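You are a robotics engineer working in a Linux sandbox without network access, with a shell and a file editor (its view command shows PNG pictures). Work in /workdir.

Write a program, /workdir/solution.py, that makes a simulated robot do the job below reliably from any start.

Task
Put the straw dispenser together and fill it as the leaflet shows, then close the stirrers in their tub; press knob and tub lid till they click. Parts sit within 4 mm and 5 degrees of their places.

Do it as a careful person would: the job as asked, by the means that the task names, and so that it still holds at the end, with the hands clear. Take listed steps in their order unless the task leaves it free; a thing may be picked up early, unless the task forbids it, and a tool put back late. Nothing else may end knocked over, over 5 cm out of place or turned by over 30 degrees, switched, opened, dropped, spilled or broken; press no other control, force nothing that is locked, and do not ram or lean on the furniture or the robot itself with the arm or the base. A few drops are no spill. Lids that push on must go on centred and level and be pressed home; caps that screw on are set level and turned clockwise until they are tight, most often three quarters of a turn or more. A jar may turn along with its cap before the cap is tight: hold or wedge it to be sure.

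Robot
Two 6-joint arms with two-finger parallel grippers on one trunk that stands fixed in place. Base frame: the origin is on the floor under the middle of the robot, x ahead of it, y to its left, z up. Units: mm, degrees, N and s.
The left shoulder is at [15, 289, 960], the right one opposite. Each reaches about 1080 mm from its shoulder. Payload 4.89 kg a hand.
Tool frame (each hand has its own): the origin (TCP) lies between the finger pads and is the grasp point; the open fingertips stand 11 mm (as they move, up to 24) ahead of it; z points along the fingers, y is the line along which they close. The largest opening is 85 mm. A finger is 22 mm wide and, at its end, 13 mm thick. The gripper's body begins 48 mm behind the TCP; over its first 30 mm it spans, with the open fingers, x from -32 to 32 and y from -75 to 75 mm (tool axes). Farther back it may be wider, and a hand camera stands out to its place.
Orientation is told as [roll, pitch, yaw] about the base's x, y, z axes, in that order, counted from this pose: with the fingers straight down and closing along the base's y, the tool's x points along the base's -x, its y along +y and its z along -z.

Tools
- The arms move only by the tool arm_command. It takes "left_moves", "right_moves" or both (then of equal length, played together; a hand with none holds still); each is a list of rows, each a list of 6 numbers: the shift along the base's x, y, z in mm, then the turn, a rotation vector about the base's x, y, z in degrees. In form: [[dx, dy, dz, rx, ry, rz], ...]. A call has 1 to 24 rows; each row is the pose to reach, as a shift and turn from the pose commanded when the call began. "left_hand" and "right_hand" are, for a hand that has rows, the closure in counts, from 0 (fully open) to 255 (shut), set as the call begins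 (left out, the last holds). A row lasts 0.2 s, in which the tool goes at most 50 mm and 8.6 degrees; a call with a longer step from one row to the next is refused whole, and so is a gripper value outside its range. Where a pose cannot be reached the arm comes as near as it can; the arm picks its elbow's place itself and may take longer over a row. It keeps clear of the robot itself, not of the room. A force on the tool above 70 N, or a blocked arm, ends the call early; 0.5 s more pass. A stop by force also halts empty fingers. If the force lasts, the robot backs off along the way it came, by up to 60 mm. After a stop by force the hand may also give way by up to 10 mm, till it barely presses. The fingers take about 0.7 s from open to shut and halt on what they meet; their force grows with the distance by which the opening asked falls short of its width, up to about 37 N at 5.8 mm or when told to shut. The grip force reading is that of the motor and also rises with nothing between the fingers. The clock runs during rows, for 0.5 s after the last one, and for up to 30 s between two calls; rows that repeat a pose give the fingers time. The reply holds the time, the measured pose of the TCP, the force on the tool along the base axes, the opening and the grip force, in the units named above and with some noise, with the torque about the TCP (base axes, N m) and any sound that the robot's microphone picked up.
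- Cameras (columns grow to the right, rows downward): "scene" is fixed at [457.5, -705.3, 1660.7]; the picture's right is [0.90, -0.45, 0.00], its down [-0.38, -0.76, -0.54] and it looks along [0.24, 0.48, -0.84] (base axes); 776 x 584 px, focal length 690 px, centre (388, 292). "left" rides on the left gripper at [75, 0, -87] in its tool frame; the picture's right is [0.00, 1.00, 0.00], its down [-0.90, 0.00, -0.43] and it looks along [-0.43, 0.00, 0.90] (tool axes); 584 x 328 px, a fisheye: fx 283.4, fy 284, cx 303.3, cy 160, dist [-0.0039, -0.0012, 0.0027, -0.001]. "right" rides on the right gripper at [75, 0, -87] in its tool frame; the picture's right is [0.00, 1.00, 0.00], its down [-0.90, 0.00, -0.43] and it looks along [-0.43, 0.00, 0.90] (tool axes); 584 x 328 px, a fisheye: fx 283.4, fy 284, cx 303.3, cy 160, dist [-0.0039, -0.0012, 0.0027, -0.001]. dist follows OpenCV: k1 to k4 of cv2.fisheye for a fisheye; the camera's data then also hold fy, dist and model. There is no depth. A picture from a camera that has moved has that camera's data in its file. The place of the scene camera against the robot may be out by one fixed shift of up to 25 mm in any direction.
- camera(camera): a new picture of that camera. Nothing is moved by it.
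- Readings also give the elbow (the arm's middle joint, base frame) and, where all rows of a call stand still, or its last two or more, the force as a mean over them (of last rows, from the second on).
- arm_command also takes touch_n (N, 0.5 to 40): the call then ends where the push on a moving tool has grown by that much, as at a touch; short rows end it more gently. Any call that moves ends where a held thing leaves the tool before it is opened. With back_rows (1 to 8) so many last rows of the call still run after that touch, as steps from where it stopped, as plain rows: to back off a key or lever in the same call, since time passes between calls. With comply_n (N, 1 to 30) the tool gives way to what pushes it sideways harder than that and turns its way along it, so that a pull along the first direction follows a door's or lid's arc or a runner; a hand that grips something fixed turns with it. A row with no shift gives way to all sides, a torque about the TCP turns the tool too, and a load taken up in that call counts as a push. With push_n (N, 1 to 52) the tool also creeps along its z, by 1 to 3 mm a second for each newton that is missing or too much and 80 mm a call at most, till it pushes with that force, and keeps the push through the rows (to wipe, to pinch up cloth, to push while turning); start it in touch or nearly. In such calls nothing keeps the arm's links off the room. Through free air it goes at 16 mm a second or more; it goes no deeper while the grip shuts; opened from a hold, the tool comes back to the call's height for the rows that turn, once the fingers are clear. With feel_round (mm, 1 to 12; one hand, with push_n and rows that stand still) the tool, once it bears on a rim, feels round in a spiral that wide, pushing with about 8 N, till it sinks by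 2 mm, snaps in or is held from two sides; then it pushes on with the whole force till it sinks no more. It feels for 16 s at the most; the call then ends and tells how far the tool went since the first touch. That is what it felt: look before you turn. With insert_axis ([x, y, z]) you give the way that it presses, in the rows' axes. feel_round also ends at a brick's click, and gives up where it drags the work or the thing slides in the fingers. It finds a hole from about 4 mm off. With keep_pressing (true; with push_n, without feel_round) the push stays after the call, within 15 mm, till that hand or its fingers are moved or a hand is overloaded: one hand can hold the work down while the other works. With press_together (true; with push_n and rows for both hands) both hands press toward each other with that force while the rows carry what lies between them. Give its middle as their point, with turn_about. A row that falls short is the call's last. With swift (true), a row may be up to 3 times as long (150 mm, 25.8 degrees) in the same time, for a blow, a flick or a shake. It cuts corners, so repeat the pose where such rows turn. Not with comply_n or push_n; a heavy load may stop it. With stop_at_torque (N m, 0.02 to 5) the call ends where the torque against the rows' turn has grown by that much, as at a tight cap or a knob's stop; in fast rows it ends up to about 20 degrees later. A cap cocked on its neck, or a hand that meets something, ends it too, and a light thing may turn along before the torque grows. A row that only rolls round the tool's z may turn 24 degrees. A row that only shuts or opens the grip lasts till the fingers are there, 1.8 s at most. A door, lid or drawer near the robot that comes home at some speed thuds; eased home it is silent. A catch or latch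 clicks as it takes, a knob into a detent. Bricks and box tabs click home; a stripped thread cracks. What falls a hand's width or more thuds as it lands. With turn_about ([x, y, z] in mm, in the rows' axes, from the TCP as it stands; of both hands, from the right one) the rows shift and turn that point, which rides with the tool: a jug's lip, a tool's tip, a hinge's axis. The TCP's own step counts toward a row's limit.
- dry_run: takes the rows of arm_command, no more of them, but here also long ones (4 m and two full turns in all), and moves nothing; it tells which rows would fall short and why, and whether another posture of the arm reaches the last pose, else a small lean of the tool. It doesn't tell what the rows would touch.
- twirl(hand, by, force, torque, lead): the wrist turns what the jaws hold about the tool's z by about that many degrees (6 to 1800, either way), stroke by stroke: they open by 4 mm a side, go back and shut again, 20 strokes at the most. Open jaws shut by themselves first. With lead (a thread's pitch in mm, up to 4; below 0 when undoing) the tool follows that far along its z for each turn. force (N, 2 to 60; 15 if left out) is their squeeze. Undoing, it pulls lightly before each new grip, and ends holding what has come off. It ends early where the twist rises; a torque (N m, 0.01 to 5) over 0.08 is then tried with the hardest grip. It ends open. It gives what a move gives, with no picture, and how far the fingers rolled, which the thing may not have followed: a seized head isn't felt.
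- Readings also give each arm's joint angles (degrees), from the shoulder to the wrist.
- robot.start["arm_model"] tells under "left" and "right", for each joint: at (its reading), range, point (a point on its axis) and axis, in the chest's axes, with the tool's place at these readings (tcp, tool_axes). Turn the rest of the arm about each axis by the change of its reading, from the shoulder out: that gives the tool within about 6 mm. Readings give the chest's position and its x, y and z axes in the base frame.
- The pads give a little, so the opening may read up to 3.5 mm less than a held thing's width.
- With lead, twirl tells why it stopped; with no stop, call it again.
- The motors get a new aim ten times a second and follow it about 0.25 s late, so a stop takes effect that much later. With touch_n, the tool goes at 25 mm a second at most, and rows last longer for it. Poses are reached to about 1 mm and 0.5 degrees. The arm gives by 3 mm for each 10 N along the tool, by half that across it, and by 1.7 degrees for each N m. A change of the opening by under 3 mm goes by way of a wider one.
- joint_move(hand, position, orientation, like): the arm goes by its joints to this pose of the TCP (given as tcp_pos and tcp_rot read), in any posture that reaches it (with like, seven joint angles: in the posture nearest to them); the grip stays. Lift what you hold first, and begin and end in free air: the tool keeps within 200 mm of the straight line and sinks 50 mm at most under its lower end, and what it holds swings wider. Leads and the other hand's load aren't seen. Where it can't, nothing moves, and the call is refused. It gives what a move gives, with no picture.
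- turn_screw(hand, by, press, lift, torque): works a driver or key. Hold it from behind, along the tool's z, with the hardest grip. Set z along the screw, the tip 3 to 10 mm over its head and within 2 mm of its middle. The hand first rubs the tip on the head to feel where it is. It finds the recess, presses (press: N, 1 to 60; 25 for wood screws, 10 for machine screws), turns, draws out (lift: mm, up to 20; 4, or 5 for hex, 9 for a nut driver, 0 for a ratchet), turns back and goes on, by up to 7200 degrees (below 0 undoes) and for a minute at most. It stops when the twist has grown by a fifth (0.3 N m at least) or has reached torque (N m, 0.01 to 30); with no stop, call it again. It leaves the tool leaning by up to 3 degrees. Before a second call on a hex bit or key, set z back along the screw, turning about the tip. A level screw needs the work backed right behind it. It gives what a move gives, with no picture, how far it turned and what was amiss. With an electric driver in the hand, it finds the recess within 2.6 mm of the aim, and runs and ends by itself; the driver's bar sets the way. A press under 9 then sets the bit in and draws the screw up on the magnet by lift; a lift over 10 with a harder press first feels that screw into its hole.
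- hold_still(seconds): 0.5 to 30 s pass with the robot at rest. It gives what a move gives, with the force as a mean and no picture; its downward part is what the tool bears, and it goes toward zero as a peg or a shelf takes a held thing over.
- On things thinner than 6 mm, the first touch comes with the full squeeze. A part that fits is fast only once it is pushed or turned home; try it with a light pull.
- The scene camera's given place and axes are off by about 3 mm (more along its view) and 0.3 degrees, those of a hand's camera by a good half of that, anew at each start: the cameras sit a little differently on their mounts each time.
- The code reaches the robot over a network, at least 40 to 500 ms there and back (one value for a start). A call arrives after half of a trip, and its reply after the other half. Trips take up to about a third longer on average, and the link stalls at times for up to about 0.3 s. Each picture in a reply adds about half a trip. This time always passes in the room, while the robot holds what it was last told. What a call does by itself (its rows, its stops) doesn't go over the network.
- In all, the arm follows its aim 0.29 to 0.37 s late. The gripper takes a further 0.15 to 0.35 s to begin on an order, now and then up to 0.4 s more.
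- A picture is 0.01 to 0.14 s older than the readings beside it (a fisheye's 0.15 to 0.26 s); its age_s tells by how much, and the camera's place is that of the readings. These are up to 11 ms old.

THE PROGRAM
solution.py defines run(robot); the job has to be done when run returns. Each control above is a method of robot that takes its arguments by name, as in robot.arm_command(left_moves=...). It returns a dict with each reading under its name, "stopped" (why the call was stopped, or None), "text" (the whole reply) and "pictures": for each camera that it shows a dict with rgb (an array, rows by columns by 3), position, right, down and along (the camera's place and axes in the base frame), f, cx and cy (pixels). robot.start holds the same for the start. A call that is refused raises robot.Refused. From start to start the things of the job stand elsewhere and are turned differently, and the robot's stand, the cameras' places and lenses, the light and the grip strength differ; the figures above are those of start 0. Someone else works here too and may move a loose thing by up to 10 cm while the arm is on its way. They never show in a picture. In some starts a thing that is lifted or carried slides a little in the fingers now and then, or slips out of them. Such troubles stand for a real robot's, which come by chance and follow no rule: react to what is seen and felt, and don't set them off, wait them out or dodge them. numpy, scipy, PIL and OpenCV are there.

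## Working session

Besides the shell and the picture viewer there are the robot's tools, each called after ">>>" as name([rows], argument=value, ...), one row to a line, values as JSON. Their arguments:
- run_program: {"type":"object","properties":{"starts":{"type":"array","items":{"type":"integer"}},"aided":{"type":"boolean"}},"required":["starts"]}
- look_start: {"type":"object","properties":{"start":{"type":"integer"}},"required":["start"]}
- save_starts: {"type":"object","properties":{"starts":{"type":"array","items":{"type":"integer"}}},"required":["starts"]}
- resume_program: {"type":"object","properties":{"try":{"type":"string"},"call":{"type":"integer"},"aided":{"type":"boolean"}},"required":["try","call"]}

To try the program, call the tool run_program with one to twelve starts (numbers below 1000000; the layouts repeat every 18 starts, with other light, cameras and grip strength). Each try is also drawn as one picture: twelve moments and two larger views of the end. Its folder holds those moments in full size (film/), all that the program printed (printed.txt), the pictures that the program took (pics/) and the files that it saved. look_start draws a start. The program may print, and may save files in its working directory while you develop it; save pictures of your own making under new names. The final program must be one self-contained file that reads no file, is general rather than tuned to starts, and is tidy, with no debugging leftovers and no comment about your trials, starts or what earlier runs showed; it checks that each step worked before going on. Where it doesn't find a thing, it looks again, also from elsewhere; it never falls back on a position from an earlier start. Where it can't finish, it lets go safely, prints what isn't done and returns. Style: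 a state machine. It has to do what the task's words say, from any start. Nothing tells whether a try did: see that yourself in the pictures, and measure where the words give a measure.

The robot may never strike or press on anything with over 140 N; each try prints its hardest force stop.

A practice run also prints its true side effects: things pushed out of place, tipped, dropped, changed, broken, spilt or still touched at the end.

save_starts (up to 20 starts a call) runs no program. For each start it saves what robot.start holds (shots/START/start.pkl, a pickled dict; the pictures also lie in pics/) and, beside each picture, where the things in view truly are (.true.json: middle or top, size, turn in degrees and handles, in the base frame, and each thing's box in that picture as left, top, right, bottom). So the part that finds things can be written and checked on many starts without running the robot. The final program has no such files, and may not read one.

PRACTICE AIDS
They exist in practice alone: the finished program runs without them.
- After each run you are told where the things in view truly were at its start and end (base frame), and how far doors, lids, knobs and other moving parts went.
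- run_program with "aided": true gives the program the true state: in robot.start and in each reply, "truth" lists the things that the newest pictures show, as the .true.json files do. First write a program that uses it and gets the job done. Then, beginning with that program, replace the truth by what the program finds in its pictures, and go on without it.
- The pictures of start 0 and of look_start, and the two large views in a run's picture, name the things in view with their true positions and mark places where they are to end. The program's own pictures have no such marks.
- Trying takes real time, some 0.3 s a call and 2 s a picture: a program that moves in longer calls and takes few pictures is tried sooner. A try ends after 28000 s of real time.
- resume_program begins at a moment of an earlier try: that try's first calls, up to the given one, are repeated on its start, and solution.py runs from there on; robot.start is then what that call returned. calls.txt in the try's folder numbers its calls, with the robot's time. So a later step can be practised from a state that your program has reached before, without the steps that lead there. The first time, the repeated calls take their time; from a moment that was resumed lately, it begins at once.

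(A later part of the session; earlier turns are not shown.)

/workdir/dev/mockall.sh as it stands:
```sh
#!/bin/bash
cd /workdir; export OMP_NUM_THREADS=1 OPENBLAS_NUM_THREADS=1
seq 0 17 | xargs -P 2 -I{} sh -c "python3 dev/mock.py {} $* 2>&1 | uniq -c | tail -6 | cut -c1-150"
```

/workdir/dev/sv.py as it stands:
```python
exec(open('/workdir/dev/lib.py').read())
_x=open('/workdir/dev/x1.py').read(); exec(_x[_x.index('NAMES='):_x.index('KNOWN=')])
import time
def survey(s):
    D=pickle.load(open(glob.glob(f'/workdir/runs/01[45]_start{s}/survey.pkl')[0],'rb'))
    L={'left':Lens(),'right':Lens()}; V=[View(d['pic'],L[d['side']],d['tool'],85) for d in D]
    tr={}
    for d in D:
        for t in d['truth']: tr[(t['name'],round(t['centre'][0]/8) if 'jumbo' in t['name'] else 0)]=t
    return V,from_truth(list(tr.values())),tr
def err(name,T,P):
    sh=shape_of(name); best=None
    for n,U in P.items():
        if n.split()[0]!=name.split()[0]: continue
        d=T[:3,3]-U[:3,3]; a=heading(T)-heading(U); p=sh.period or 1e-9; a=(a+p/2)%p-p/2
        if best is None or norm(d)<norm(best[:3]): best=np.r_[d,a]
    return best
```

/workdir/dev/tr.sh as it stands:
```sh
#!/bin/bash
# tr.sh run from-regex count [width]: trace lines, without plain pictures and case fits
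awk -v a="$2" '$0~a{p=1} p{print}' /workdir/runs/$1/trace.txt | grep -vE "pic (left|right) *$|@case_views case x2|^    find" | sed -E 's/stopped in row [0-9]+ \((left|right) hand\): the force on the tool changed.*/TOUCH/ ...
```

```bash
cd /workdir; cat src/10_geom.py src/40_arm.py; cat dev/build.sh dev/sum.sh
```

```text
"""Put the straw dispenser together, fill it, and close the stirrers in their tub.

Things are found by fitting their outlines to the pictures of the hand cameras. The class Job, at the end, is the state
machine: survey, arrange, then for each part choose, locate, pick, carry, align, insert, release and check.
"""
import collections
import copy
import functools
import itertools
import re

import cv2
import numpy as np
from scipy import fft, optimize
from scipy.spatial.transform import Rotation

TABLE = 740.0
BOARD = 748.0
X, Y, Z = np.eye(3)


class Trouble(Exception):
    """A step did not go as it should; the state machine decides what follows."""


# ---------------------------------------------------------------- poses (4 x 4, mm and degrees)

def shift(x=0.0, y=0.0, z=0.0):
    T = np.eye(4)
    T[:3, 3] = x, y, z
    return T


def turn(x=0.0, y=0.0, z=0.0):
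    T = np.eye(4)
    T[:3, :3] = cv2.Rodrigues(np.radians([float(x), float(y), float(z)]))[0]
    return T


def twist(six):
    return shift(*six[:3]) @ turn(*six[3:])


def inv(T):
    U = np.eye(4)
    U[:3, :3] = T[:3, :3].T
    U[:3, 3] = -T[:3, :3].T @ T[:3, 3]
    return U


def place(T, points):
    return points @ T[:3, :3].T + T[:3, 3]


def norm(v):
    return np.linalg.norm(v, axis=-1)


def unit(v):
    v = np.asarray(v, float)
    return v / (norm(v)[..., None] + 1e-12)


def step_between(A, B):
    """Shift and rotation vector, in base axes, that take pose A to pose B."""
    rotation = Rotation.from_matrix(B[:3, :3] @ A[:3, :3].T).as_rotvec(degrees=True)
    return np.r_[B[:3, 3] - A[:3, 3], rotation]


def stepped(T, step):
    U = turn(*step[3:]) @ T
    U[:3, 3] = T[:3, 3] + step[:3]
    return U


def apart(A, B):
    step = step_between(A, B)
    return norm(step[:3]), norm(step[3:])


def heading(T):
    return np.degrees(np.arctan2(T[1, 0], T[0, 0]))


def lean(T):
    return np.degrees(np.arccos(np.clip(T[2, 2], -1, 1)))


def raised(T, height):
    return shift(z=height) @ T


DOWN = turn(y=180)


# ---------------------------------------------------------------- arms

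JOINT_RANGE = np.array([[-170, 170], [-95, 112], [14, 154], [-66, 273], [20, 160], [-175, 175]], float)
SHOULDER = np.array([60.0, -420.0, 960.0])
MIRRORS = {"right": np.eye(4), "left": np.diag([1.0, -1, 1, 1])}


def joints_for(side, T):
    """Joint angles (elbow up, wrist over the tool) for a tool pose; None out of reach."""
    T = MIRRORS[side] @ T
    x, z = T[:3, 0], T[:3, 2]
    wrist = T[:3, 3] - 242 * z - SHOULDER
    distance = np.hypot(*wrist[:2])
    if distance < 200:
        return None
    pan = np.arctan2(wrist[1], wrist[0]) - np.arcsin(134 / distance)
    ahead, aside = np.array([np.cos(pan), np.sin(pan), 0]), np.array([-np.sin(pan), np.cos(pan), 0])
    link = unit(np.cross(z, aside))
    out, up = (wrist - 100 * link) @ ahead, (wrist - 100 * link)[2]
    cos = (out ** 2 + up ** 2 - 425 ** 2 - 392 ** 2) / (2 * 425 * 392)
    if abs(cos) > 1:
        return None
    elbow = np.arccos(cos)
    lift = np.arctan2(out, up) - np.arctan2(392 * np.sin(elbow), 425 + 392 * cos)
    q = np.degrees([pan, lift, elbow, lift + elbow + np.arctan2(link[2], link @ ahead),
                    np.arccos(z @ aside), np.arctan2(np.cross(x, link) @ z, -link @ x)])
    return q if np.all((q > JOINT_RANGE[:, 0] + 2) & (q < JOINT_RANGE[:, 1] - 2)) else None


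def arm_frames(side, q):
    """Frames at the elbow, the three wrist joints and the tool."""
    elbow = shift(*SHOULDER) @ turn(z=q[0]) @ turn(y=q[1]) @ shift(0, 7, 425)
    first = elbow @ turn(y=q[2]) @ shift(z=392)
    second = first @ turn(y=-q[3]) @ shift(y=127)
    third = second @ shift(x=100) @ turn(x=90 - q[4])
    tool = third @ turn(z=-q[5]) @ shift(z=-242) @ DOWN
    return [MIRRORS[side] @ frame @ MIRRORS[side] for frame in (elbow, first, second, third, tool)]


def arm_solids(side, q):
    """Solids that hold the upper arm, the forearm and the wrist."""
    elbow, first, second, third, _ = arm_frames(side, q)
    out = MIRRORS[side][1, 1]
    return [box((-58, -115 + 75 * out, -270), (58, 115 + 75 * out, 58), elbow),
            box((-45, -45, -392), (45, 45, 0), first), box((-44, -60 + 25 * out, -44), (44, 60 + 25 * out, 44), first),
            box((-58, -44, -44), (58, 44, 44), second), box((-42, -42, -100), (42, 42, 58), third)]


def paced(poses, speed, spin=7.0):
    """Rows along a chain of poses: at most speed mm and spin degrees each, easing in and out."""
    steps = [step_between(a, b) for a, b in zip(poses, poses[1:])]
    lengths = np.array([max(norm(s[:3]) / speed, norm(s[3:]) / spin) + 1e-6 for s in steps])
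    marks = np.r_[0, np.cumsum(lengths)]
    count = int(np.ceil(marks[-1])) + (2 if speed > 12 and marks[-1] > 0.5 else 0)
    rates = np.minimum(1, np.minimum(np.arange(count) + 1, count - np.arange(count)) / 3 + (speed <= 12))
    while rates.sum() < marks[-1]:
        rates = np.insert(rates, count // 2, 1)
    rows = []
    for mark in np.cumsum(rates) / rates.sum() * marks[-1]:
        k = min(np.searchsorted(marks, mark) - 1, len(steps) - 1)
        rows.append(stepped(poses[k], steps[k] * (mark - marks[k]) / lengths[k]))
    return rows


class Arm:
    """One arm with its gripper and camera."""

    def __init__(self, cell, side):
        self.cell, self.side = cell, side
        self.lens = Lens()
        self.aim = self.tool
        self.load = None            # name of the held thing
        self.grasp = None           # the tool's pose in that thing's frame
        self.open_view = None       # some view with the fingers open, to plan others by

    def reading(self, name):
        return self.cell.readings[f"{self.side}_{name}"]

    @property
    def tool(self):
        T = shift(*self.reading("tcp_pos"))
        T[:3, :3] = Rotation.from_euler("xyz", self.reading("tcp_rot"), degrees=True).as_matrix()
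        return T @ DOWN

    @property
    def opening(self):
        return float(np.clip(self.reading("opening"), 0, 85))

    @property
    def joints(self):
        return np.delete(self.reading("joint angles"), 2)

    @property
    def force(self):
        return np.array(self.cell.readings.get(f"{self.side}_mean force", self.reading("ft_force")))

    @property
    def held(self):
        """The pose of the held thing."""
        return self.tool @ inv(self.grasp)

    @property
    def carried(self):
        """The solids of the held thing in the tool's frame."""
        return moved(inv(self.grasp), shape_of(self.load).solids) if self.load else []

    @property
    def solids(self):
        return moved(self.tool, hand_solids(round(self.opening))) + arm_solids(self.side, self.joints)

    def send(self, poses, width=None, **options):
        """One call. Returns why it was cut short, or None."""
        options[f"{self.side}_moves"] = [step_between(self.aim, T).tolist() for T in poses]
        if width is not None:
            options[f"{self.side}_hand"] = int(np.clip(round(255 - 3 * width), 0, 255))
        reply = self.cell.call("arm_command", **options)
        short = "short" in reply["text"] and not reply["stopped"]
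        self.aim = self.tool if reply["stopped"] or short else poses[-1]
        return reply["stopped"] or ("fell short" if short else None)

    def follow(self, poses, speed=45, spin=7.0, width=None, rest=1):
        rows = paced([self.aim] + poses, speed, spin)
        rows += rows[-1:] * rest
        for k in range(0, len(rows), 24):
            stopped = self.send(rows[k:k + 24], width)
            if stopped:
                raise Trouble(f"the {self.side} arm was stopped: {stopped}")

    def settle(self, T):
        """Go to a pose close by, and trim the aim if the tool comes to rest well off it."""
        for _ in range(3):
            self.follow([T], 12, rest=2)
            error = step_between(self.tool, T)
            if np.abs(error[:3]).max() < 0.65 and np.abs(error[3:]).max() < 0.4:
                break
            self.aim = stepped(T, -0.6 * error)

    def feel(self, T, force, speed=5):
        """Go straight to T, but stop at a touch. Returns how much of the way is left."""
        way = unit(T[:3, 3] - self.aim[:3, 3])
        rows = paced([self.aim, T], speed) + [T] * 2
        stopped = any(self.send(rows[k:k + 24], touch_n=force) for k in range(0, len(rows), 24))
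        left = float((T[:3, 3] - self.tool[:3, 3]) @ way)
        if stopped:
            self.aim = shift(*-left * way) @ T
        return left

    def grip(self, width):
        self.send([self.aim] * 3, width)

    def look(self):
        picture = self.cell.robot.camera(camera=self.side)["pictures"][self.side]
        view = View(picture, self.lens, self.tool, round(self.opening), self.cell.other(self).solids)
        if self.opening > 80:
            self.open_view = view
        return view
#!/bin/bash
# build.sh [extra files]: src/* plus extras -> solution.py
cd /workdir; cat src/*.py "$@" > solution.py; python3 -m py_compile solution.py && wc -l solution.py
#!/bin/bash
# sum.sh runs/NNN_*: troubles and timing
for d in "$@"; do echo "--- $d $(grep '^==' $d/trace.txt | tail -1)"; grep -E "^==|TROUBLE|MOVED|Error" $d/trace.txt | awk '/^==/{s=$2" "$3" "$4" "$5;next}{print "   "s": "substr($0,1,150)}'; done
```

```bash
cd /workdir; awk 'length>120' src/*.py; timeout 570 dev/mockall.sh
```

```text
      1 The dispenser is put together and filled, and the stirrer tub is closed.
      1 start 1 cpu 77 == finish end n316 t564 cpu76 unwatched 0
      1 The dispenser is put together and filled, and the stirrer tub is closed.
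      1 start 0 cpu 105 == finish end n314 t559 cpu104 unwatched 0
      1 The dispenser is put together and filled, and the stirrer tub is closed.
      1 start 2 cpu 81 == finish end n315 t560 cpu80 unwatched 0
      1 The dispenser is put together and filled, and the stirrer tub is closed.
      1 start 3 cpu 75 == finish end n316 t567 cpu74 unwatched 0
      1 The dispenser is put together and filled, and the stirrer tub is closed.
      1 start 4 cpu 57 == finish end n300 t542 cpu57 unwatched 0
      1 The dispenser is put together and filled, and the stirrer tub is closed.
      1 start 5 cpu 64 == finish end n294 t529 cpu62 unwatched 0
      1 The dispenser is put together and filled, and the stirrer tub is closed.
      1 start 6 cpu 57 == finish end n295 t525 cpu56 unwatched 0
      1 The dispenser is put together and filled, and the stirrer tub is closed.
      1 start 7 cpu 58 == finish end n296 t532 cpu58 unwatched 0
      1 The dispenser is put together and filled, and the stirrer tub is closed.
      1 start 8 cpu 86 == finish end n320 t573 cpu83 unwatched 0
      1 The dispenser is put together and filled, and the stirrer tub is closed.
      1 start 9 cpu 61 == finish end n295 t519 cpu57 unwatched 0
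      1 The dispenser is put together and filled, and the stirrer tub is closed.
      1 start 10 cpu 55 == finish end n295 t524 cpu55 unwatched 0
      1 The dispenser is put together and filled, and the stirrer tub is closed.
      1 start 11 cpu 82 == finish end n317 t573 cpu80 unwatched 0
      1 The dispenser is put together and filled, and the stirrer tub is closed.
      1 start 12 cpu 53 == finish end n294 t518 cpu54 unwatched 0
      1 The dispenser is put together and filled, and the stirrer tub is closed.
      1 start 13 cpu 47 == finish end n295 t516 cpu49 unwatched 0
      1 The dispenser is put together and filled, and the stirrer tub is closed.
      1 start 14 cpu 58 == finish end n316 t559 cpu58 unwatched 0
      1 The dispenser is put together and filled, and the stirrer tub is closed.
      1 start 15 cpu 41 == finish end n297 t537 cpu41 unwatched 0
```

```bash
cd /workdir; pkill -f mock.py; dev/build.sh dev/trace.py; cp -r src /tmp/src_040; df -h /workdir /tmp | tail -2
```

```text
1974 solution.py
/dev/vda        252G  6.0G   76G   8% /
/dev/vda        252G  6.0G   76G   8% /
```

>>> run_program(starts=[162,163,165,166,168,171,172,174,175,177,178,179])

```text
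start 162: the program ran to its end; ended at 846 s after 330 calls; force stops 0; side effects: none; picture: runs/040_start162/film.png
truly, at the start (base frame, mm): dispenser case middle [757.0, -228.0, 802.0], turned 3.0 degrees; jumbo straw middle [775.0, -484.0, 767.0], turned -176.0 degrees; jumbo straw middle [744.0, -486.0, 767.0], turned -176.0 degrees; jumbo straw middle [713.0, -488.0, 767.0], turned -176.0 degrees; jumbo straw middle [682.0, -491.0, 767.0], turned -176.0 degrees; straw trough middle [963.0, -456.0, 754.0], turned 172.0 degrees; grooved roller middle [817.0, -480.0, 766.0], turned 4.0 degrees; dispenser window middle [778.0, 131.0, 790.0], turned -89.0 degrees; dispenser cover middle [928.0, 129.0, 771.0], turned -172.0 degrees; slim stirrer tub middle [665.0, 190.0, 807.0], turned 92.0 degrees; stirrer bundle middle [668.0, 128.0, 805.0], turned -89.0 degrees; roller knob middle [636.0, -494.0, 765.0], turned 4.0 degrees; slim tub lid middle [631.0, 13.0, 754.0], turned -67.0 degrees; tub parts board middle [763.0, 130.0, 755.0], turned -89.0 degrees; straw parts board middle [766.0, -484.0, 753.0], turned -86.0 degrees
truly, at the end (base frame, mm): dispenser case middle [767.0, -177.0, 802.0], turned -35.0 degrees; jumbo straw middle [796.0, -210.0, 802.0], turned -125.0 degrees; jumbo straw middle [815.0, -185.0, 805.0], turned -125.0 degrees; jumbo straw middle [810.0, -192.0, 800.0], turned 55.0 degrees; jumbo straw middle [805.0, -197.0, 794.0], turned 55.0 degrees; straw trough middle [785.0, -226.0, 756.0], turned 145.0 degrees; grooved roller middle [807.0, -205.0, 785.0], turned -125.0 degrees; dispenser window middle [793.0, -216.0, 822.0], turned -35.0 degrees; dispenser cover middle [811.0, -189.0, 877.0], turned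 145.0 degrees; slim stirrer tub middle [668.0, -90.0, 807.0], turned 57.0 degrees; stirrer bundle middle [669.0, -90.0, 809.0], turned -93.0 degrees; roller knob middle [910.0, -278.0, 785.0], turned 55.0 degrees; slim tub lid middle [668.0, -90.0, 865.0], turned -73.0 degrees; straw parts board middle [766.0, -484.0, 753.0], turned -86.0 degrees; fresh cartridge middle [840.0, 618.0, 825.0], turned -90.0 degrees
The dispenser is put together and filled, and the stirrer tub is closed.

start 163: the program ran to its end; ended at 883 s after 340 calls; force stops 0; side effects: none; picture: runs/040_start163/film.png
truly, at the start (base frame, mm): dispenser case middle [808.0, -19.0, 802.0], turned 40.0 degrees; jumbo straw middle [823.0, -350.0, 767.0], turned 178.0 degrees; jumbo straw middle [792.0, -349.0, 767.0], turned 178.0 degrees; jumbo straw middle [761.0, -348.0, 767.0], turned 178.0 degrees; jumbo straw middle [730.0, -347.0, 767.0], turned 178.0 degrees; straw trough middle [987.0, -363.0, 755.0], turned 75.0 degrees; grooved roller middle [865.0, -351.0, 766.0], turned -2.0 degrees; dispenser window middle [839.0, 319.0, 790.0], turned -83.0 degrees; dispenser cover middle [928.0, 330.0, 771.0], turned -83.0 degrees; slim stirrer tub middle [740.0, 412.0, 807.0], turned 20.0 degrees; stirrer bundle middle [729.0, 307.0, 805.0], turned -83.0 degrees; roller knob middle [683.0, -346.0, 765.0], turned -2.0 degrees; slim tub lid middle [702.0, 190.0, 754.0], turned -178.0 degrees; tub parts board middle [824.0, 318.0, 755.0], turned -83.0 degrees; scrap tray middle [885.0, 560.0, 755.0], turned -90.0 degrees; straw parts board middle [814.0, -350.0, 753.0], turned -92.0 degrees
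truly, at the end (base frame, mm): dispenser case middle [761.0, -16.0, 802.0], turned -92.0 degrees; jumbo straw middle [749.0, -59.0, 801.0], turned 178.0 degrees; jumbo straw middle [763.0, -57.0, 795.0], turned -2.0 degrees; jumbo straw middle [773.0, -59.0, 800.0], turned -2.0 degrees; straw trough middle [729.0, -59.0, 756.0], turned 88.0 degrees; grooved roller middle [760.0, -66.0, 784.0], turned 178.0 degrees; dispenser window middle [743.0, -60.0, 822.0], turned -92.0 degrees; dispenser cover middle [775.0, -59.0, 877.0], turned -91.0 degrees; slim stirrer tub middle [777.0, 113.0, 807.0], turned -10.0 degrees; stirrer bundle middle [779.0, 109.0, 809.0], turned -84.0 degrees; roller knob middle [757.0, -192.0, 785.0], turned -2.0 degrees; slim tub lid middle [777.0, 113.0, 865.0], turned -178.0 degrees
The dispenser is put together and filled, and the stirrer tub is closed.

start 165: the program ran to its end; ended at 1064 s after 402 calls; force stops 0; side effects: none; picture: runs/040_start165/film.png
truly, at the start (base frame, mm): dispenser case middle [770.0, -112.0, 802.0], turned 158.0 degrees; jumbo straw middle [784.0, -395.0, 767.0], turned -180.0 degrees; jumbo straw middle [753.0, -395.0, 767.0], turned -180.0 degrees; jumbo straw middle [722.0, -395.0, 767.0], turned -180.0 degrees; jumbo straw middle [691.0, -395.0, 767.0], turned -180.0 degrees; straw trough middle [897.0, -395.0, 756.0], turned -90.0 degrees; grooved roller middle [826.0, -395.0, 766.0], turned 0.0 degrees; dispenser window middle [796.0, 242.0, 790.0], turned -88.0 degrees; dispenser cover middle [982.0, 257.0, 769.0], turned -21.0 degrees; slim stirrer tub middle [713.0, 328.0, 807.0], turned -54.0 degrees; stirrer bundle middle [686.0, 239.0, 805.0], turned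 -88.0 degrees; roller knob middle [644.0, -395.0, 765.0], turned 0.0 degrees; slim tub lid middle [629.0, 309.0, 754.0], turned -163.0 degrees; tub parts board middle [781.0, 242.0, 755.0], turned -88.0 degrees; straw parts board middle [775.0, -395.0, 753.0], turned -90.0 degrees
truly, at the end (base frame, mm): dispenser case middle [745.0, -77.0, 802.0], turned -80.0 degrees; jumbo straw middle [742.0, -122.0, 801.0], turned -170.0 degrees; jumbo straw middle [774.0, -115.0, 805.0], turned -170.0 degrees; jumbo straw middle [766.0, -116.0, 800.0], turned 10.0 degrees; jumbo straw middle [755.0, -117.0, 795.0], turned 10.0 degrees; straw trough middle [723.0, -124.0, 756.0], turned -80.0 degrees; grooved roller middle [754.0, -125.0, 784.0], turned -170.0 degrees; dispenser window middle [736.0, -121.0, 822.0], turned -80.0 degrees; dispenser cover middle [767.0, -116.0, 877.0], turned -80.0 degrees; slim stirrer tub middle [734.0, 54.0, 807.0], turned -75.0 degrees; stirrer bundle middle [734.0, 51.0, 809.0], turned -108.0 degrees; roller knob middle [776.0, -249.0, 785.0], turned 10.0 degrees; slim tub lid middle [734.0, 54.0, 865.0], turned 146.0 degrees; straw parts board middle [775.0, -395.0, 753.0], turned -90.0 degrees
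cover, carry: the left arm was stopped: stopped in row 1 (left hand): the held thing left the tool; the commanded pose is now the measured one
The dispenser is put together and filled, and the stirrer tub is closed.

start 166: the program ran to its end; ended at 848 s after 313 calls; force stops 0; side effects: none; picture: runs/040_start166/film.png
truly, at the start (base frame, mm): dispenser case middle [620.0, -68.0, 802.0], turned -173.0 degrees; jumbo straw middle [638.0, -456.0, 767.0], turned 179.0 degrees; jumbo straw middle [607.0, -456.0, 767.0], turned 179.0 degrees; jumbo straw middle [576.0, -455.0, 767.0], turned 179.0 degrees; jumbo straw middle [545.0, -454.0, 767.0], turned 179.0 degrees; straw trough middle [825.0, -519.0, 754.0], turned -160.0 degrees; grooved roller middle [681.0, -457.0, 766.0], turned -1.0 degrees; dispenser window middle [640.0, 205.0, 790.0], turned -90.0 degrees; dispenser cover middle [787.0, 230.0, 771.0], turned 128.0 degrees; slim stirrer tub middle [470.0, 311.0, 807.0], turned -160.0 degrees; stirrer bundle middle [530.0, 205.0, 805.0], turned -90.0 degrees; roller knob middle [499.0, -453.0, 765.0], turned -1.0 degrees; slim tub lid middle [462.0, 137.0, 753.0], turned 111.0 degrees; straw parts board middle [630.0, -456.0, 753.0], turned -91.0 degrees; tub parts board middle [625.0, 205.0, 755.0], turned -90.0 degrees
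truly, at the end (base frame, mm): dispenser case middle [620.0, -68.0, 802.0], turned -173.0 degrees; straw trough middle [575.0, -44.0, 756.0], turned 7.0 degrees; grooved roller middle [572.0, -75.0, 784.0], turned 97.0 degrees; dispenser cover middle [580.0, -88.0, 877.0], turned -173.0 degrees; slim stirrer tub middle [752.0, -66.0, 807.0], turned 179.0 degrees; stirrer bundle middle [747.0, -65.0, 809.0], turned -112.0 degrees; roller knob middle [447.0, -91.0, 785.0], turned -83.0 degrees; slim tub lid middle [752.0, -66.0, 865.0], turned 119.0 degrees; straw parts board middle [630.0, -456.0, 753.0], turned -91.0 degrees; fresh cartridge middle [690.0, 668.0, 825.0], turned -90.0 degrees; scrap tray middle [685.0, 460.0, 755.0], turned -90.0 degrees; filter hood middle [690.0, 705.0, 839.0], turned -90.0 degrees; fresh cartridge middle [690.0, 742.0, 825.0], turned -90.0 degrees; water filter middle [685.0, 684.0, 828.0], turned -90.0 degrees; tub parts board middle [625.0, 205.0, 755.0], turned -90.0 degrees
The dispenser is put together and filled, and the stirrer tub is closed.

start 168: the program ran to its end; ended at 927 s after 316 calls; force stops 0; side effects: none; picture: runs/040_start168/film.png
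truly, at the start (base frame, mm): dispenser case middle [769.0, -20.0, 802.0], turned -92.0 degrees; jumbo straw middle [774.0, -353.0, 767.0], turned -179.0 degrees; jumbo straw middle [743.0, -354.0, 767.0], turned -179.0 degrees; jumbo straw middle [712.0, -354.0, 767.0], turned -179.0 degrees; jumbo straw middle [681.0, -355.0, 767.0], turned -179.0 degrees; straw trough middle [940.0, -403.0, 755.0], turned 62.0 degrees; grooved roller middle [817.0, -352.0, 766.0], turned 1.0 degrees; dispenser window middle [795.0, 306.0, 790.0], turned -89.0 degrees; dispenser cover middle [964.0, 306.0, 770.0], turned 171.0 degrees; slim stirrer tub middle [653.0, 429.0, 807.0], turned 38.0 degrees; stirrer bundle middle [685.0, 304.0, 805.0], turned -89.0 degrees; roller knob middle [635.0, -356.0, 765.0], turned 1.0 degrees; slim tub lid middle [631.0, 185.0, 752.0], turned -20.0 degrees; tub parts board middle [780.0, 306.0, 755.0], turned -89.0 degrees; straw parts board middle [766.0, -353.0, 753.0], turned -89.0 degrees
truly, at the end (base frame, mm): dispenser case middle [769.0, -20.0, 802.0], turned -92.0 degrees; jumbo straw middle [758.0, -64.0, 802.0], turned -8.0 degrees; jumbo straw middle [782.0, -62.0, 800.0], turned -2.0 degrees; jumbo straw middle [772.0, -63.0, 794.0], turned -2.0 degrees; straw trough middle [738.0, -62.0, 756.0], turned 88.0 degrees; grooved roller middle [769.0, -69.0, 784.0], turned 178.0 degrees; dispenser window middle [752.0, -63.0, 822.0], turned -92.0 degrees; dispenser cover middle [784.0, -63.0, 877.0], turned 89.0 degrees; slim stirrer tub middle [787.0, 110.0, 807.0], turned 6.0 degrees; stirrer bundle middle [785.0, 110.0, 809.0], turned -87.0 degrees; roller knob middle [765.0, -195.0, 785.0], turned -2.0 degrees; slim tub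 lid middle [787.0, 110.0, 865.0], turned 6.0 degrees; straw parts board middle [766.0, -353.0, 753.0], turned -89.0 degrees
The dispenser is put together and filled, and the stirrer tub is closed.

start 171: the program ran to its end; ended at 897 s after 353 calls; force stops 0; side effects: none; picture: runs/040_start171/film.png
truly, at the start (base frame, mm): dispenser case middle [758.0, 26.0, 802.0], turned -89.0 degrees; jumbo straw middle [784.0, -295.0, 767.0], turned -180.0 degrees; jumbo straw middle [753.0, -295.0, 767.0], turned -180.0 degrees; jumbo straw middle [722.0, -295.0, 767.0], turned -180.0 degrees; jumbo straw middle [691.0, -295.0, 767.0], turned -180.0 degrees; straw trough middle [979.0, -284.0, 754.0], turned 39.0 degrees; grooved roller middle [826.0, -295.0, 766.0], turned 0.0 degrees; dispenser window middle [790.0, 346.0, 790.0], turned -90.0 degrees; dispenser cover middle [952.0, 406.0, 770.0], turned -173.0 degrees; slim stirrer tub middle [707.0, 275.0, 807.0], turned 31.0 degrees; stirrer bundle middle [680.0, 346.0, 805.0], turned -90.0 degrees; roller knob middle [644.0, -295.0, 765.0], turned 0.0 degrees; slim tub lid middle [617.0, 330.0, 754.0], turned -110.0 degrees; straw parts board middle [775.0, -295.0, 753.0], turned -90.0 degrees; tub parts board middle [775.0, 346.0, 755.0], turned -90.0 degrees
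truly, at the end (base frame, mm): dispenser case middle [758.0, 27.0, 802.0], turned -89.0 degrees; jumbo straw middle [749.0, -17.0, 802.0], turned -179.0 degrees; jumbo straw middle [762.0, -15.0, 795.0], turned -179.0 degrees; jumbo straw middle [773.0, -16.0, 800.0], turned 1.0 degrees; straw trough middle [729.0, -17.0, 756.0], turned 91.0 degrees; grooved roller middle [760.0, -22.0, 784.0], turned -179.0 degrees; dispenser window middle [743.0, -17.0, 822.0], turned -89.0 degrees; dispenser cover middle [775.0, -15.0, 877.0], turned 91.0 degrees; slim stirrer tub middle [769.0, 157.0, 807.0], turned 32.0 degrees; stirrer bundle middle [769.0, 155.0, 809.0], turned -119.0 degrees; roller knob middle [763.0, -149.0, 785.0], turned 1.0 degrees; slim tub lid middle [769.0, 157.0, 865.0], turned -79.0 degrees
trough, pick: it is not where it was
The dispenser is put together and filled, and the stirrer tub is closed.

start 172: the program ran to its end; ended at 892 s after 365 calls; force stops 0; side effects: none; picture: runs/040_start172/film.png
truly, at the start (base frame, mm): dispenser case middle [738.0, -18.0, 802.0], turned -90.0 degrees; jumbo straw middle [791.0, -339.0, 767.0], turned -179.0 degrees; jumbo straw middle [760.0, -339.0, 767.0], turned -179.0 degrees; jumbo straw middle [729.0, -340.0, 767.0], turned -179.0 degrees; jumbo straw middle [698.0, -340.0, 767.0], turned -179.0 degrees; straw trough middle [988.0, -366.0, 754.0], turned 137.0 degrees; grooved roller middle [833.0, -338.0, 766.0], turned 1.0 degrees; dispenser window middle [792.0, 308.0, 790.0], turned -90.0 degrees; dispenser cover middle [947.0, 334.0, 769.0], turned 82.0 degrees; slim stirrer tub middle [726.0, 417.0, 807.0], turned -59.0 degrees; stirrer bundle middle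 [682.0, 308.0, 805.0], turned -90.0 degrees; roller knob middle [651.0, -341.0, 765.0], turned 1.0 degrees; slim tub lid middle [602.0, 383.0, 751.0], turned -93.0 degrees; tub parts board middle [777.0, 308.0, 755.0], turned -90.0 degrees; straw parts board middle [782.0, -339.0, 753.0], turned -89.0 degrees; scrap tray middle [835.0, 560.0, 755.0], turned -90.0 degrees
truly, at the end (base frame, mm): dispenser case middle [738.0, -18.0, 802.0], turned -90.0 degrees; jumbo straw middle [728.0, -60.0, 802.0], turned 180.0 degrees; jumbo straw middle [760.0, -61.0, 805.0], turned 180.0 degrees; jumbo straw middle [751.0, -60.0, 800.0], turned 0.0 degrees; jumbo straw middle [741.0, -59.0, 795.0], turned 0.0 degrees; straw trough middle [708.0, -60.0, 756.0], turned 90.0 degrees; grooved roller middle [738.0, -66.0, 784.0], turned 180.0 degrees; dispenser window middle [722.0, -60.0, 822.0], turned -90.0 degrees; dispenser cover middle [753.0, -61.0, 877.0], turned 90.0 degrees; slim stirrer tub middle [752.0, 112.0, 807.0], turned -50.0 degrees; stirrer bundle middle [755.0, 112.0, 809.0], turned -124.0 degrees; roller knob middle [738.0, -192.0, 785.0], turned 0.0 degrees; slim tub lid middle [752.0, 112.0, 865.0], turned -117.0 degrees
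tub, carry: the left arm was stopped: stopped in row 14 (left hand): the held thing left the tool; the commanded pose is now the measured one
The dispenser is put together and filled, and the stirrer tub is closed.

start 174: the program ran to its end; ended at 943 s after 340 calls; force stops 0; side effects: none; picture: runs/040_start174/film.png
truly, at the start (base frame, mm): dispenser case middle [762.0, -21.0, 802.0], turned -98.0 degrees; jumbo straw middle [723.0, -355.0, 767.0], turned 179.0 degrees; jumbo straw middle [692.0, -355.0, 767.0], turned 179.0 degrees; jumbo straw middle [661.0, -355.0, 767.0], turned 179.0 degrees; jumbo straw middle [630.0, -354.0, 767.0], turned 179.0 degrees; straw trough middle [912.0, -310.0, 754.0], turned 175.0 degrees; grooved roller middle [766.0, -356.0, 766.0], turned -1.0 degrees; dispenser window middle [740.0, 305.0, 790.0], turned -90.0 degrees; dispenser cover middle [830.0, 305.0, 771.0], turned -90.0 degrees; slim stirrer tub middle [692.0, 408.0, 807.0], turned 77.0 degrees; stirrer bundle middle [630.0, 305.0, 805.0], turned -90.0 degrees; roller knob middle [584.0, -354.0, 765.0], turned 0.0 degrees; slim tub lid middle [604.0, 238.0, 754.0], turned -13.0 degrees; tub parts board middle [725.0, 305.0, 755.0], turned -90.0 degrees; straw parts board middle [715.0, -355.0, 753.0], turned -91.0 degrees
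truly, at the end (base frame, mm): dispenser case middle [762.0, -21.0, 802.0], turned -98.0 degrees; jumbo straw middle [747.0, -63.0, 801.0], turned 172.0 degrees; jumbo straw middle [761.0, -64.0, 795.0], turned 174.0 degrees; straw trough middle [727.0, -59.0, 756.0], turned -98.0 degrees; grooved roller middle [757.0, -69.0, 784.0], turned 172.0 degrees; dispenser window middle [741.0, -62.0, 822.0], turned -98.0 degrees; dispenser cover middle [772.0, -65.0, 877.0], turned -98.0 degrees; slim stirrer tub middle [793.0, 106.0, 807.0], turned 39.0 degrees; stirrer bundle middle [792.0, 106.0, 809.0], turned -102.0 degrees; roller knob middle [740.0, -195.0, 785.0], turned -8.0 degrees; slim tub lid middle [793.0, 106.0, 865.0], turned -19.0 degrees; straw parts board middle [716.0, -355.0, 753.0], turned -91.0 degrees; tub parts board middle [725.0, 305.0, 755.0], turned -90.0 degrees; scrap tray middle [785.0, 560.0, 755.0], turned -90.0 degrees
trough, insert: it caught 98.4 mm short of its seat
The dispenser is put together and filled, and the stirrer tub is closed.

start 175: the program ran to its end; ended at 797 s after 316 calls; force stops 0; side effects: none; picture: runs/040_start175/film.png
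truly, at the start (base frame, mm): dispenser case middle [594.0, -75.0, 802.0], turned -54.0 degrees; jumbo straw middle [634.0, -395.0, 767.0], turned -180.0 degrees; jumbo straw middle [603.0, -395.0, 767.0], turned -180.0 degrees; jumbo straw middle [572.0, -395.0, 767.0], turned -180.0 degrees; jumbo straw middle [541.0, -395.0, 767.0], turned -180.0 degrees; straw trough middle [747.0, -395.0, 756.0], turned -90.0 degrees; grooved roller middle [676.0, -395.0, 766.0], turned 0.0 degrees; dispenser window middle [640.0, 255.0, 790.0], turned -90.0 degrees; dispenser cover middle [734.0, 239.0, 771.0], turned 81.0 degrees; slim stirrer tub middle [551.0, 358.0, 807.0], turned 158.0 degrees; stirrer bundle middle [530.0, 255.0, 805.0], turned -90.0 degrees; roller knob middle [494.0, -395.0, 765.0], turned 0.0 degrees; slim tub lid middle [530.0, 167.0, 754.0], turned -90.0 degrees; straw parts board middle [625.0, -395.0, 753.0], turned -90.0 degrees; tub parts board middle [625.0, 255.0, 755.0], turned -90.0 degrees
truly, at the end (base frame, mm): dispenser case middle [594.0, -75.0, 802.0], turned -54.0 degrees; jumbo straw middle [611.0, -115.0, 801.0], turned -144.0 degrees; jumbo straw middle [637.0, -96.0, 805.0], turned -144.0 degrees; jumbo straw middle [629.0, -100.0, 800.0], turned 36.0 degrees; jumbo straw middle [622.0, -106.0, 794.0], turned 36.0 degrees; straw trough middle [596.0, -128.0, 756.0], turned 126.0 degrees; grooved roller middle [623.0, -114.0, 784.0], turned -144.0 degrees; dispenser window middle [606.0, -119.0, 822.0], turned -54.0 degrees; dispenser cover middle [631.0, -102.0, 877.0], turned 126.0 degrees; slim stirrer tub middle [527.0, 38.0, 807.0], turned 134.0 degrees; stirrer bundle middle [529.0, 36.0, 809.0], turned -113.0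 degrees; roller knob middle [698.0, -215.0, 785.0], turned 36.0 degrees; slim tub lid middle [527.0, 38.0, 865.0], turned -113.0 degrees; straw parts board middle [624.0, -395.0, 753.0], turned -90.0 degrees; scrap tray middle [685.0, 510.0, 755.0], turned -90.0 degrees; fresh cartridge middle [690.0, 718.0, 825.0], turned -90.0 degrees
The dispenser is put together and filled, and the stirrer tub is closed.

start 177: the program ran to its end; ended at 775 s after 309 calls; force stops 0; side effects: none; picture: runs/040_start177/film.png
truly, at the start (base frame, mm): dispenser case middle [691.0, -69.0, 802.0], turned -84.0 degrees; jumbo straw middle [634.0, -395.0, 767.0], turned -180.0 degrees; jumbo straw middle [603.0, -395.0, 767.0], turned -180.0 degrees; jumbo straw middle [572.0, -395.0, 767.0], turned -180.0 degrees; jumbo straw middle [541.0, -395.0, 767.0], turned -180.0 degrees; straw trough middle [844.0, -396.0, 754.0], turned 18.0 degrees; grooved roller middle [676.0, -395.0, 766.0], turned 0.0 degrees; dispenser window middle [640.0, 255.0, 790.0], turned -90.0 degrees; dispenser cover middle [730.0, 255.0, 771.0], turned -90.0 degrees; slim stirrer tub middle [508.0, 357.0, 807.0], turned -32.0 degrees; stirrer bundle middle [530.0, 255.0, 805.0], turned -90.0 degrees; roller knob middle [494.0, -395.0, 765.0], turned 0.0 degrees; slim tub lid middle [450.0, 163.0, 751.0], turned -89.0 degrees; tub parts board middle [625.0, 255.0, 755.0], turned -90.0 degrees; dispenser leaflet middle [905.0, -57.0, 873.0], turned -89.0 degrees; straw parts board middle [625.0, -395.0, 753.0], turned -90.0 degrees
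truly, at the end (base frame, mm): dispenser case middle [691.0, -69.0, 802.0], turned -84.0 degrees; jumbo straw middle [686.0, -113.0, 802.0], turned 6.0 degrees; jumbo straw middle [718.0, -111.0, 805.0], turned -174.0 degrees; jumbo straw middle [709.0, -111.0, 800.0], turned 6.0 degrees; straw trough middle [666.0, -116.0, 756.0], turned 96.0 degrees; grooved roller middle [697.0, -117.0, 784.0], turned 6.0 degrees; dispenser window middle [680.0, -115.0, 822.0], turned -84.0 degrees; dispenser cover middle [711.0, -110.0, 877.0], turned -83.0 degrees; slim stirrer tub middle [690.0, 63.0, 807.0], turned -56.0 degrees; stirrer bundle middle [691.0, 62.0, 809.0], turned -108.0 degrees; roller knob middle [711.0, -243.0, 785.0], turned 6.0 degrees; slim tub lid middle [690.0, 63.0, 865.0], turned -144.0 degrees; straw parts board middle [625.0, -395.0, 753.0], turned -90.0 degrees; scrap tray middle [685.0, 510.0, 755.0], turned -90.0 degrees; fresh cartridge middle [690.0, 718.0, 825.0], turned -90.0 degrees; filter hood middle [690.0, 755.0, 839.0], turned -90.0 degrees
The dispenser is put together and filled, and the stirrer tub is closed.

start 178: the program ran to its end; ended at 1124 s after 461 calls; force stops 0; side effects: none; picture: runs/040_start178/film.png
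truly, at the start (base frame, mm): dispenser case middle [768.0, -48.0, 802.0], turned -178.0 degrees; jumbo straw middle [784.0, -345.0, 767.0], turned -180.0 degrees; jumbo straw middle [753.0, -345.0, 767.0], turned -180.0 degrees; jumbo straw middle [722.0, -345.0, 767.0], turned -180.0 degrees; jumbo straw middle [691.0, -345.0, 767.0], turned -180.0 degrees; straw trough middle [967.0, -301.0, 755.0], turned -15.0 degrees; grooved roller middle [826.0, -345.0, 766.0], turned 0.0 degrees; dispenser window middle [774.0, 287.0, 790.0], turned -90.0 degrees; dispenser cover middle [935.0, 335.0, 770.0], turned 48.0 degrees; slim stirrer tub middle [658.0, 414.0, 807.0], turned -80.0 degrees; stirrer bundle middle [664.0, 286.0, 805.0], turned -90.0 degrees; roller knob middle [644.0, -345.0, 765.0], turned 0.0 degrees; slim tub lid middle [707.0, 198.0, 754.0], turned 130.0 degrees; tub parts board middle [759.0, 287.0, 755.0], turned -90.0 degrees; straw parts board middle [775.0, -345.0, 753.0], turned -90.0 degrees
truly, at the end (base frame, mm): dispenser case middle [649.0, -28.0, 802.0], turned -90.0 degrees; jumbo straw middle [652.0, -71.0, 795.0], turned 0.0 degrees; jumbo straw middle [662.0, -71.0, 800.0], turned 0.0 degrees; straw trough middle [618.0, -71.0, 756.0], turned -90.0 degrees; grooved roller middle [649.0, -77.0, 784.0], turned 180.0 degrees; dispenser window middle [631.0, -72.0, 822.0], turned -90.0 degrees; dispenser cover middle [664.0, -71.0, 877.0], turned 90.0 degrees; slim stirrer tub middle [663.0, 102.0, 807.0], turned -111.0 degrees; stirrer bundle middle [661.0, 101.0, 809.0], turned -115.0 degrees; roller knob middle [648.0, -203.0, 785.0], turned 180.0 degrees; slim tub lid middle [663.0, 102.0, 865.0], turned 131.0 degrees
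knob, carry: the right arm was stopped: stopped in row 13 (right hand): the held thing left the tool; the commanded pose is now the measured one
cover, carry: the left arm was stopped: stopped in row 8 (left hand): the held thing left the tool; the commanded pose is now the measured one
cover, carry: the left arm was stopped: stopped in row 9 (left hand): the held thing left the tool; the commanded pose is now the measured one
The dispenser is put together and filled, and the stirrer tub is closed.

start 179: the program ran to its end; ended at 924 s after 373 calls; force stops 0; side effects: none; picture: runs/040_start179/film.png
truly, at the start (base frame, mm): dispenser case middle [775.0, -48.0, 802.0], turned 178.0 degrees; jumbo straw middle [787.0, -378.0, 767.0], turned 176.0 degrees; jumbo straw middle [756.0, -375.0, 767.0], turned 176.0 degrees; jumbo straw middle [725.0, -373.0, 767.0], turned 176.0 degrees; jumbo straw middle [694.0, -371.0, 767.0], turned 176.0 degrees; straw trough middle [967.0, -391.0, 755.0], turned 24.0 degrees; grooved roller middle [830.0, -381.0, 766.0], turned -4.0 degrees; dispenser window middle [790.0, 255.0, 790.0], turned -90.0 degrees; dispenser cover middle [946.0, 288.0, 769.0], turned 86.0 degrees; slim stirrer tub middle [708.0, 369.0, 807.0], turned -14.0 degrees; stirrer bundle middle [680.0, 255.0, 805.0], turned -90.0 degrees; roller knob middle [648.0, -367.0, 765.0], turned -4.0 degrees; slim tub lid middle [628.0, 166.0, 754.0], turned 1.0 degrees; tub parts board middle [775.0, 255.0, 755.0], turned -90.0 degrees; straw parts board middle [779.0, -377.0, 753.0], turned -94.0 degrees
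truly, at the end (base frame, mm): dispenser case middle [746.0, -59.0, 802.0], turned -95.0 degrees; jumbo straw middle [732.0, -100.0, 801.0], turned 175.0 degrees; jumbo straw middle [746.0, -101.0, 795.0], turned -5.0 degrees; jumbo straw middle [756.0, -101.0, 800.0], turned -5.0 degrees; straw trough middle [712.0, -100.0, 756.0], turned 85.0 degrees; grooved roller middle [743.0, -108.0, 784.0], turned 175.0 degrees; dispenser window middle [726.0, -101.0, 822.0], turned -95.0 degrees; dispenser cover middle [758.0, -102.0, 877.0], turned 85.0 degrees; slim stirrer tub middle [769.0, 69.0, 807.0], turned -47.0 degrees; stirrer bundle middle [773.0, 70.0, 809.0], turned -94.0 degrees; roller knob middle [732.0, -234.0, 785.0], turned -5.0 degrees; slim tub lid middle [769.0, 69.0, 865.0], turned -3.0 degrees; straw parts board middle [778.0, -377.0, 753.0], turned -94.0 degrees
case, pick: it is not where it was
The dispenser is put together and filled, and the stirrer tub is closed.
```

```bash
cd /workdir; dev/sum.sh runs/040_*; dev/tr.sh 040_start174 '== carry trough' 40 150; ls runs/040_start166
```

```text
--- runs/040_start162 == finish end n328 t838 cpu335
--- runs/040_start163 == finish end n338 t874 cpu280
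--- runs/040_start165 == finish end n400 t1056 cpu326
   carry cover n275 t741: !! TROUBLE the left arm was stopped: stopped in row 1 (left hand): the held thing left the tool; the commanded pose is now the measured one
--- runs/040_start166 == finish end n311 t839 cpu238
--- runs/040_start168 == finish end n314 t918 cpu240
--- runs/040_start171 == finish end n351 t888 cpu397
   pick trough n39 t106: !! TROUBLE it is not where it was
--- runs/040_start172 == finish end n363 t884 cpu287
   carry tub n266 t649: !! TROUBLE the left arm was stopped: stopped in row 14 (left hand): the held thing left the tool; the commanded pose is now the measured one
--- runs/040_start174 == finish end n338 t934 cpu248
   insert trough n52 t162: !! TROUBLE it caught 98.4 mm short of its seat
--- runs/040_start175 == finish end n314 t790 cpu246
--- runs/040_start177 == finish end n307 t767 cpu241
--- runs/040_start178 == finish end n459 t1116 cpu505
   carry knob n122 t309: !! TROUBLE the right arm was stopped: stopped in row 13 (right hand): the held thing left the tool; the commanded pose is now the measured one
   carry cover n303 t754: !! TROUBLE the left arm was stopped: stopped in row 8 (left hand): the held thing left the tool; the commanded pose is now the measured one
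   carry cover n342 t847: !! TROUBLE the left arm was stopped: stopped in row 9 (left hand): the held thing left the tool; the commanded pose is now the measured one
--- runs/040_start179 == finish end n371 t916 cpu477
   pick case n39 t108: !! TROUBLE it is not where it was
== carry trough n45 t137
 46 t144 r23 [-1.3 -27.4 137.8|4.9 0.2 -0.1] F[-0.3 0.5 -0. ] M[-5 -2 5] o2.8 g25.4
== align trough n46 t144
 48 t151 l24 [-195.9 9.2 263.9|-17.1 -37.4 7.1] F[ 0.9 -0.4 -0.5] M[ 0 -1 -2] o85.2 g0.1
 49 t154 l6 [-130.9 26.7 230.9|-0.2 -46.2 -22.0] F[ 0.2 -0.3 -0.2] M[6 0 1] o85.2 g0.0
 51 t160 r3 [-1.2 -27.6 138.1|5.1 0 -0.1] F[ 0. -0.1 -0.6] M[-2 -1 2] o2.8 g25.4
 52 t162 r3 [0.4 -27.5 139.0|5.1 0 -0.1] F[ 0.4 -0.5 -1.1] M[-2 1 -2] o2.8 g25.3
 slid [-0.8 0.8 0.3|1.3 -0.1 0.1] obs [-131.1 26.5 230.9|-0.2 -46.1 -21.9]
== insert trough n52 t162
 53 t164 r24T [1.5 -27.2 108.8|5.1 -0.3 -0.1] F[ 0.2 -0.2 -0.9] M[-1 -2 -3] o2.8 g25.2 TOUCH
!! TROUBLE it caught 98.4 mm short of its seat
== recover trough n53 t164
 54 t167 r6 [0.1 -28.8 139.6|4.8 0 0.4] F[ 0.4 0.3 -0.7] M[-1 -1 -2] o2.8 g24.8
== carry trough n54 t167
 57 t174 r4 [-0.6 -28.6 140.0|5.1 0.2 0.3] F[0.9 0.7 0.2] M[-2 -7 6] o2.8 g25.2
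 58 t176 r3 [-1.6 -28.1 137.8|5.1 0.2 0.3] F[ 0.4 0.5 -1. ] M[-2 -3 2] o2.8 g25.3
 59 t177 r3 [-0.5 -28.6 138.6|5.1 0.2 -0.2] F[-0.3 -0.4 1.2] M[-2 -1 -1] o2.8 g24.8
 slid [-2.8 -0.1 0|0.9 10.2 0] obs [-130.9 26.3 230.9|-0.2 -46.1 -21.9]
== insert trough n59 t177
 60 t183 r24T [-0.9 -28.3 21.6|5.0 0.2 -0.2] F[ 0.1 -0.4 0.1] M[-1 -1 4] o2.8 g24.6
 61 t185 r5T [-1.1 -27.4 9.8|5.2 0 -0.2] F[-0.1 0.1 0.3] M[3 1 4] o2.8 g25.2 TOUCH
== release trough n61 t185
 62 t187 r3 [-1.1 -27.3 9.9|5.2 0 -0.2] F[-0.1 0.9 0.3] M[-1 2 0] o14.6 g0.0
 63 t191 r14T [31.7 -66.9 38.3|-3.1 -10.1 -179.4] F[ 0.2 2.2 -0.3] M[-1 0 0] o15.2 g0.6 TOUCH
 64 t192 r2 [31.2 -62.9 38.1|-3.0 -10.1 -179.5] F[ 0.2 -0.3 -0.8] M[-2 -3 -1] o14.6 g0.0
 65 t195 r7 [39.9 -64.9 81.8|-3.0 -10.1 -179.5] F[0.5 0.1 0.4] M[ 3 -2 1] o14.6 g0.2
== check trough n65 t195
 tracked [-0.3 -0.3 -1.9|-1.6 0.3 0.2] 0.96
== tick_off trough n67 t195
 plan right 73 [28.0 -4.6 17.1|-15.0 0.0 180.0] 20 
== locate roller n67 t195
 locate roller x2 d[-0.7 1.3 0.6|0 0.5 -0.1] share 0.92
 plan right 67 [28.0 -4.6 17.1|-15.0 0.0 180.0] 20 
== pick roller n72 t213
 73 t220 r16 [312.2 33.7 87.8|-15.2 0.0 -173.1] F[-0.1 -0.4 0.6] M[-1 -1 -1] o39.6 g0.0
 pick roller x1 d[-0.9 -0.1 -0.2|0.0 0.0 0.1] share 0.89
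 pick roller x3 d[-0.6 0 -0.1|0.0 -0.4 -0.1] share 0.87
 75 t223 r3 [312.2 33.7 87.8|-15.2 0.0 -173.1] F[-0.7 0.3 0.1] M[ 1 2 -1] o39.6 g0.0
 76 t226 r12T [310.6 44.2 44.2|-15.2 0.0 -173.1] F[ 0. -0.3 0.4] M[ 0 2 -3] o39.6 g0.1
 77 t229 r3 [310.6 44.3 44.5|-15.2 0.0 -173.1] F[-0.5 1.3 0.8] M[ 3 -2 5] o30.1 g30.4
calls.txt
film
film.png
pics
printed.txt
shots.pkl
solution.py
state_106.pkl
state_117.pkl
state_131.pkl
state_142.pkl
state_153.pkl
state_164.pkl
state_175.pkl
state_186.pkl
state_197.pkl
state_209.pkl
state_22.pkl
state_220.pkl
state_232.pkl
state_243.pkl
state_255.pkl
state_266.pkl
state_278.pkl
state_28.pkl
state_289.pkl
state_300.pkl
state_311.pkl
state_35.pkl
state_45.pkl
state_60.pkl
state_71.pkl
state_86.pkl
state_97.pkl
trace.txt
```

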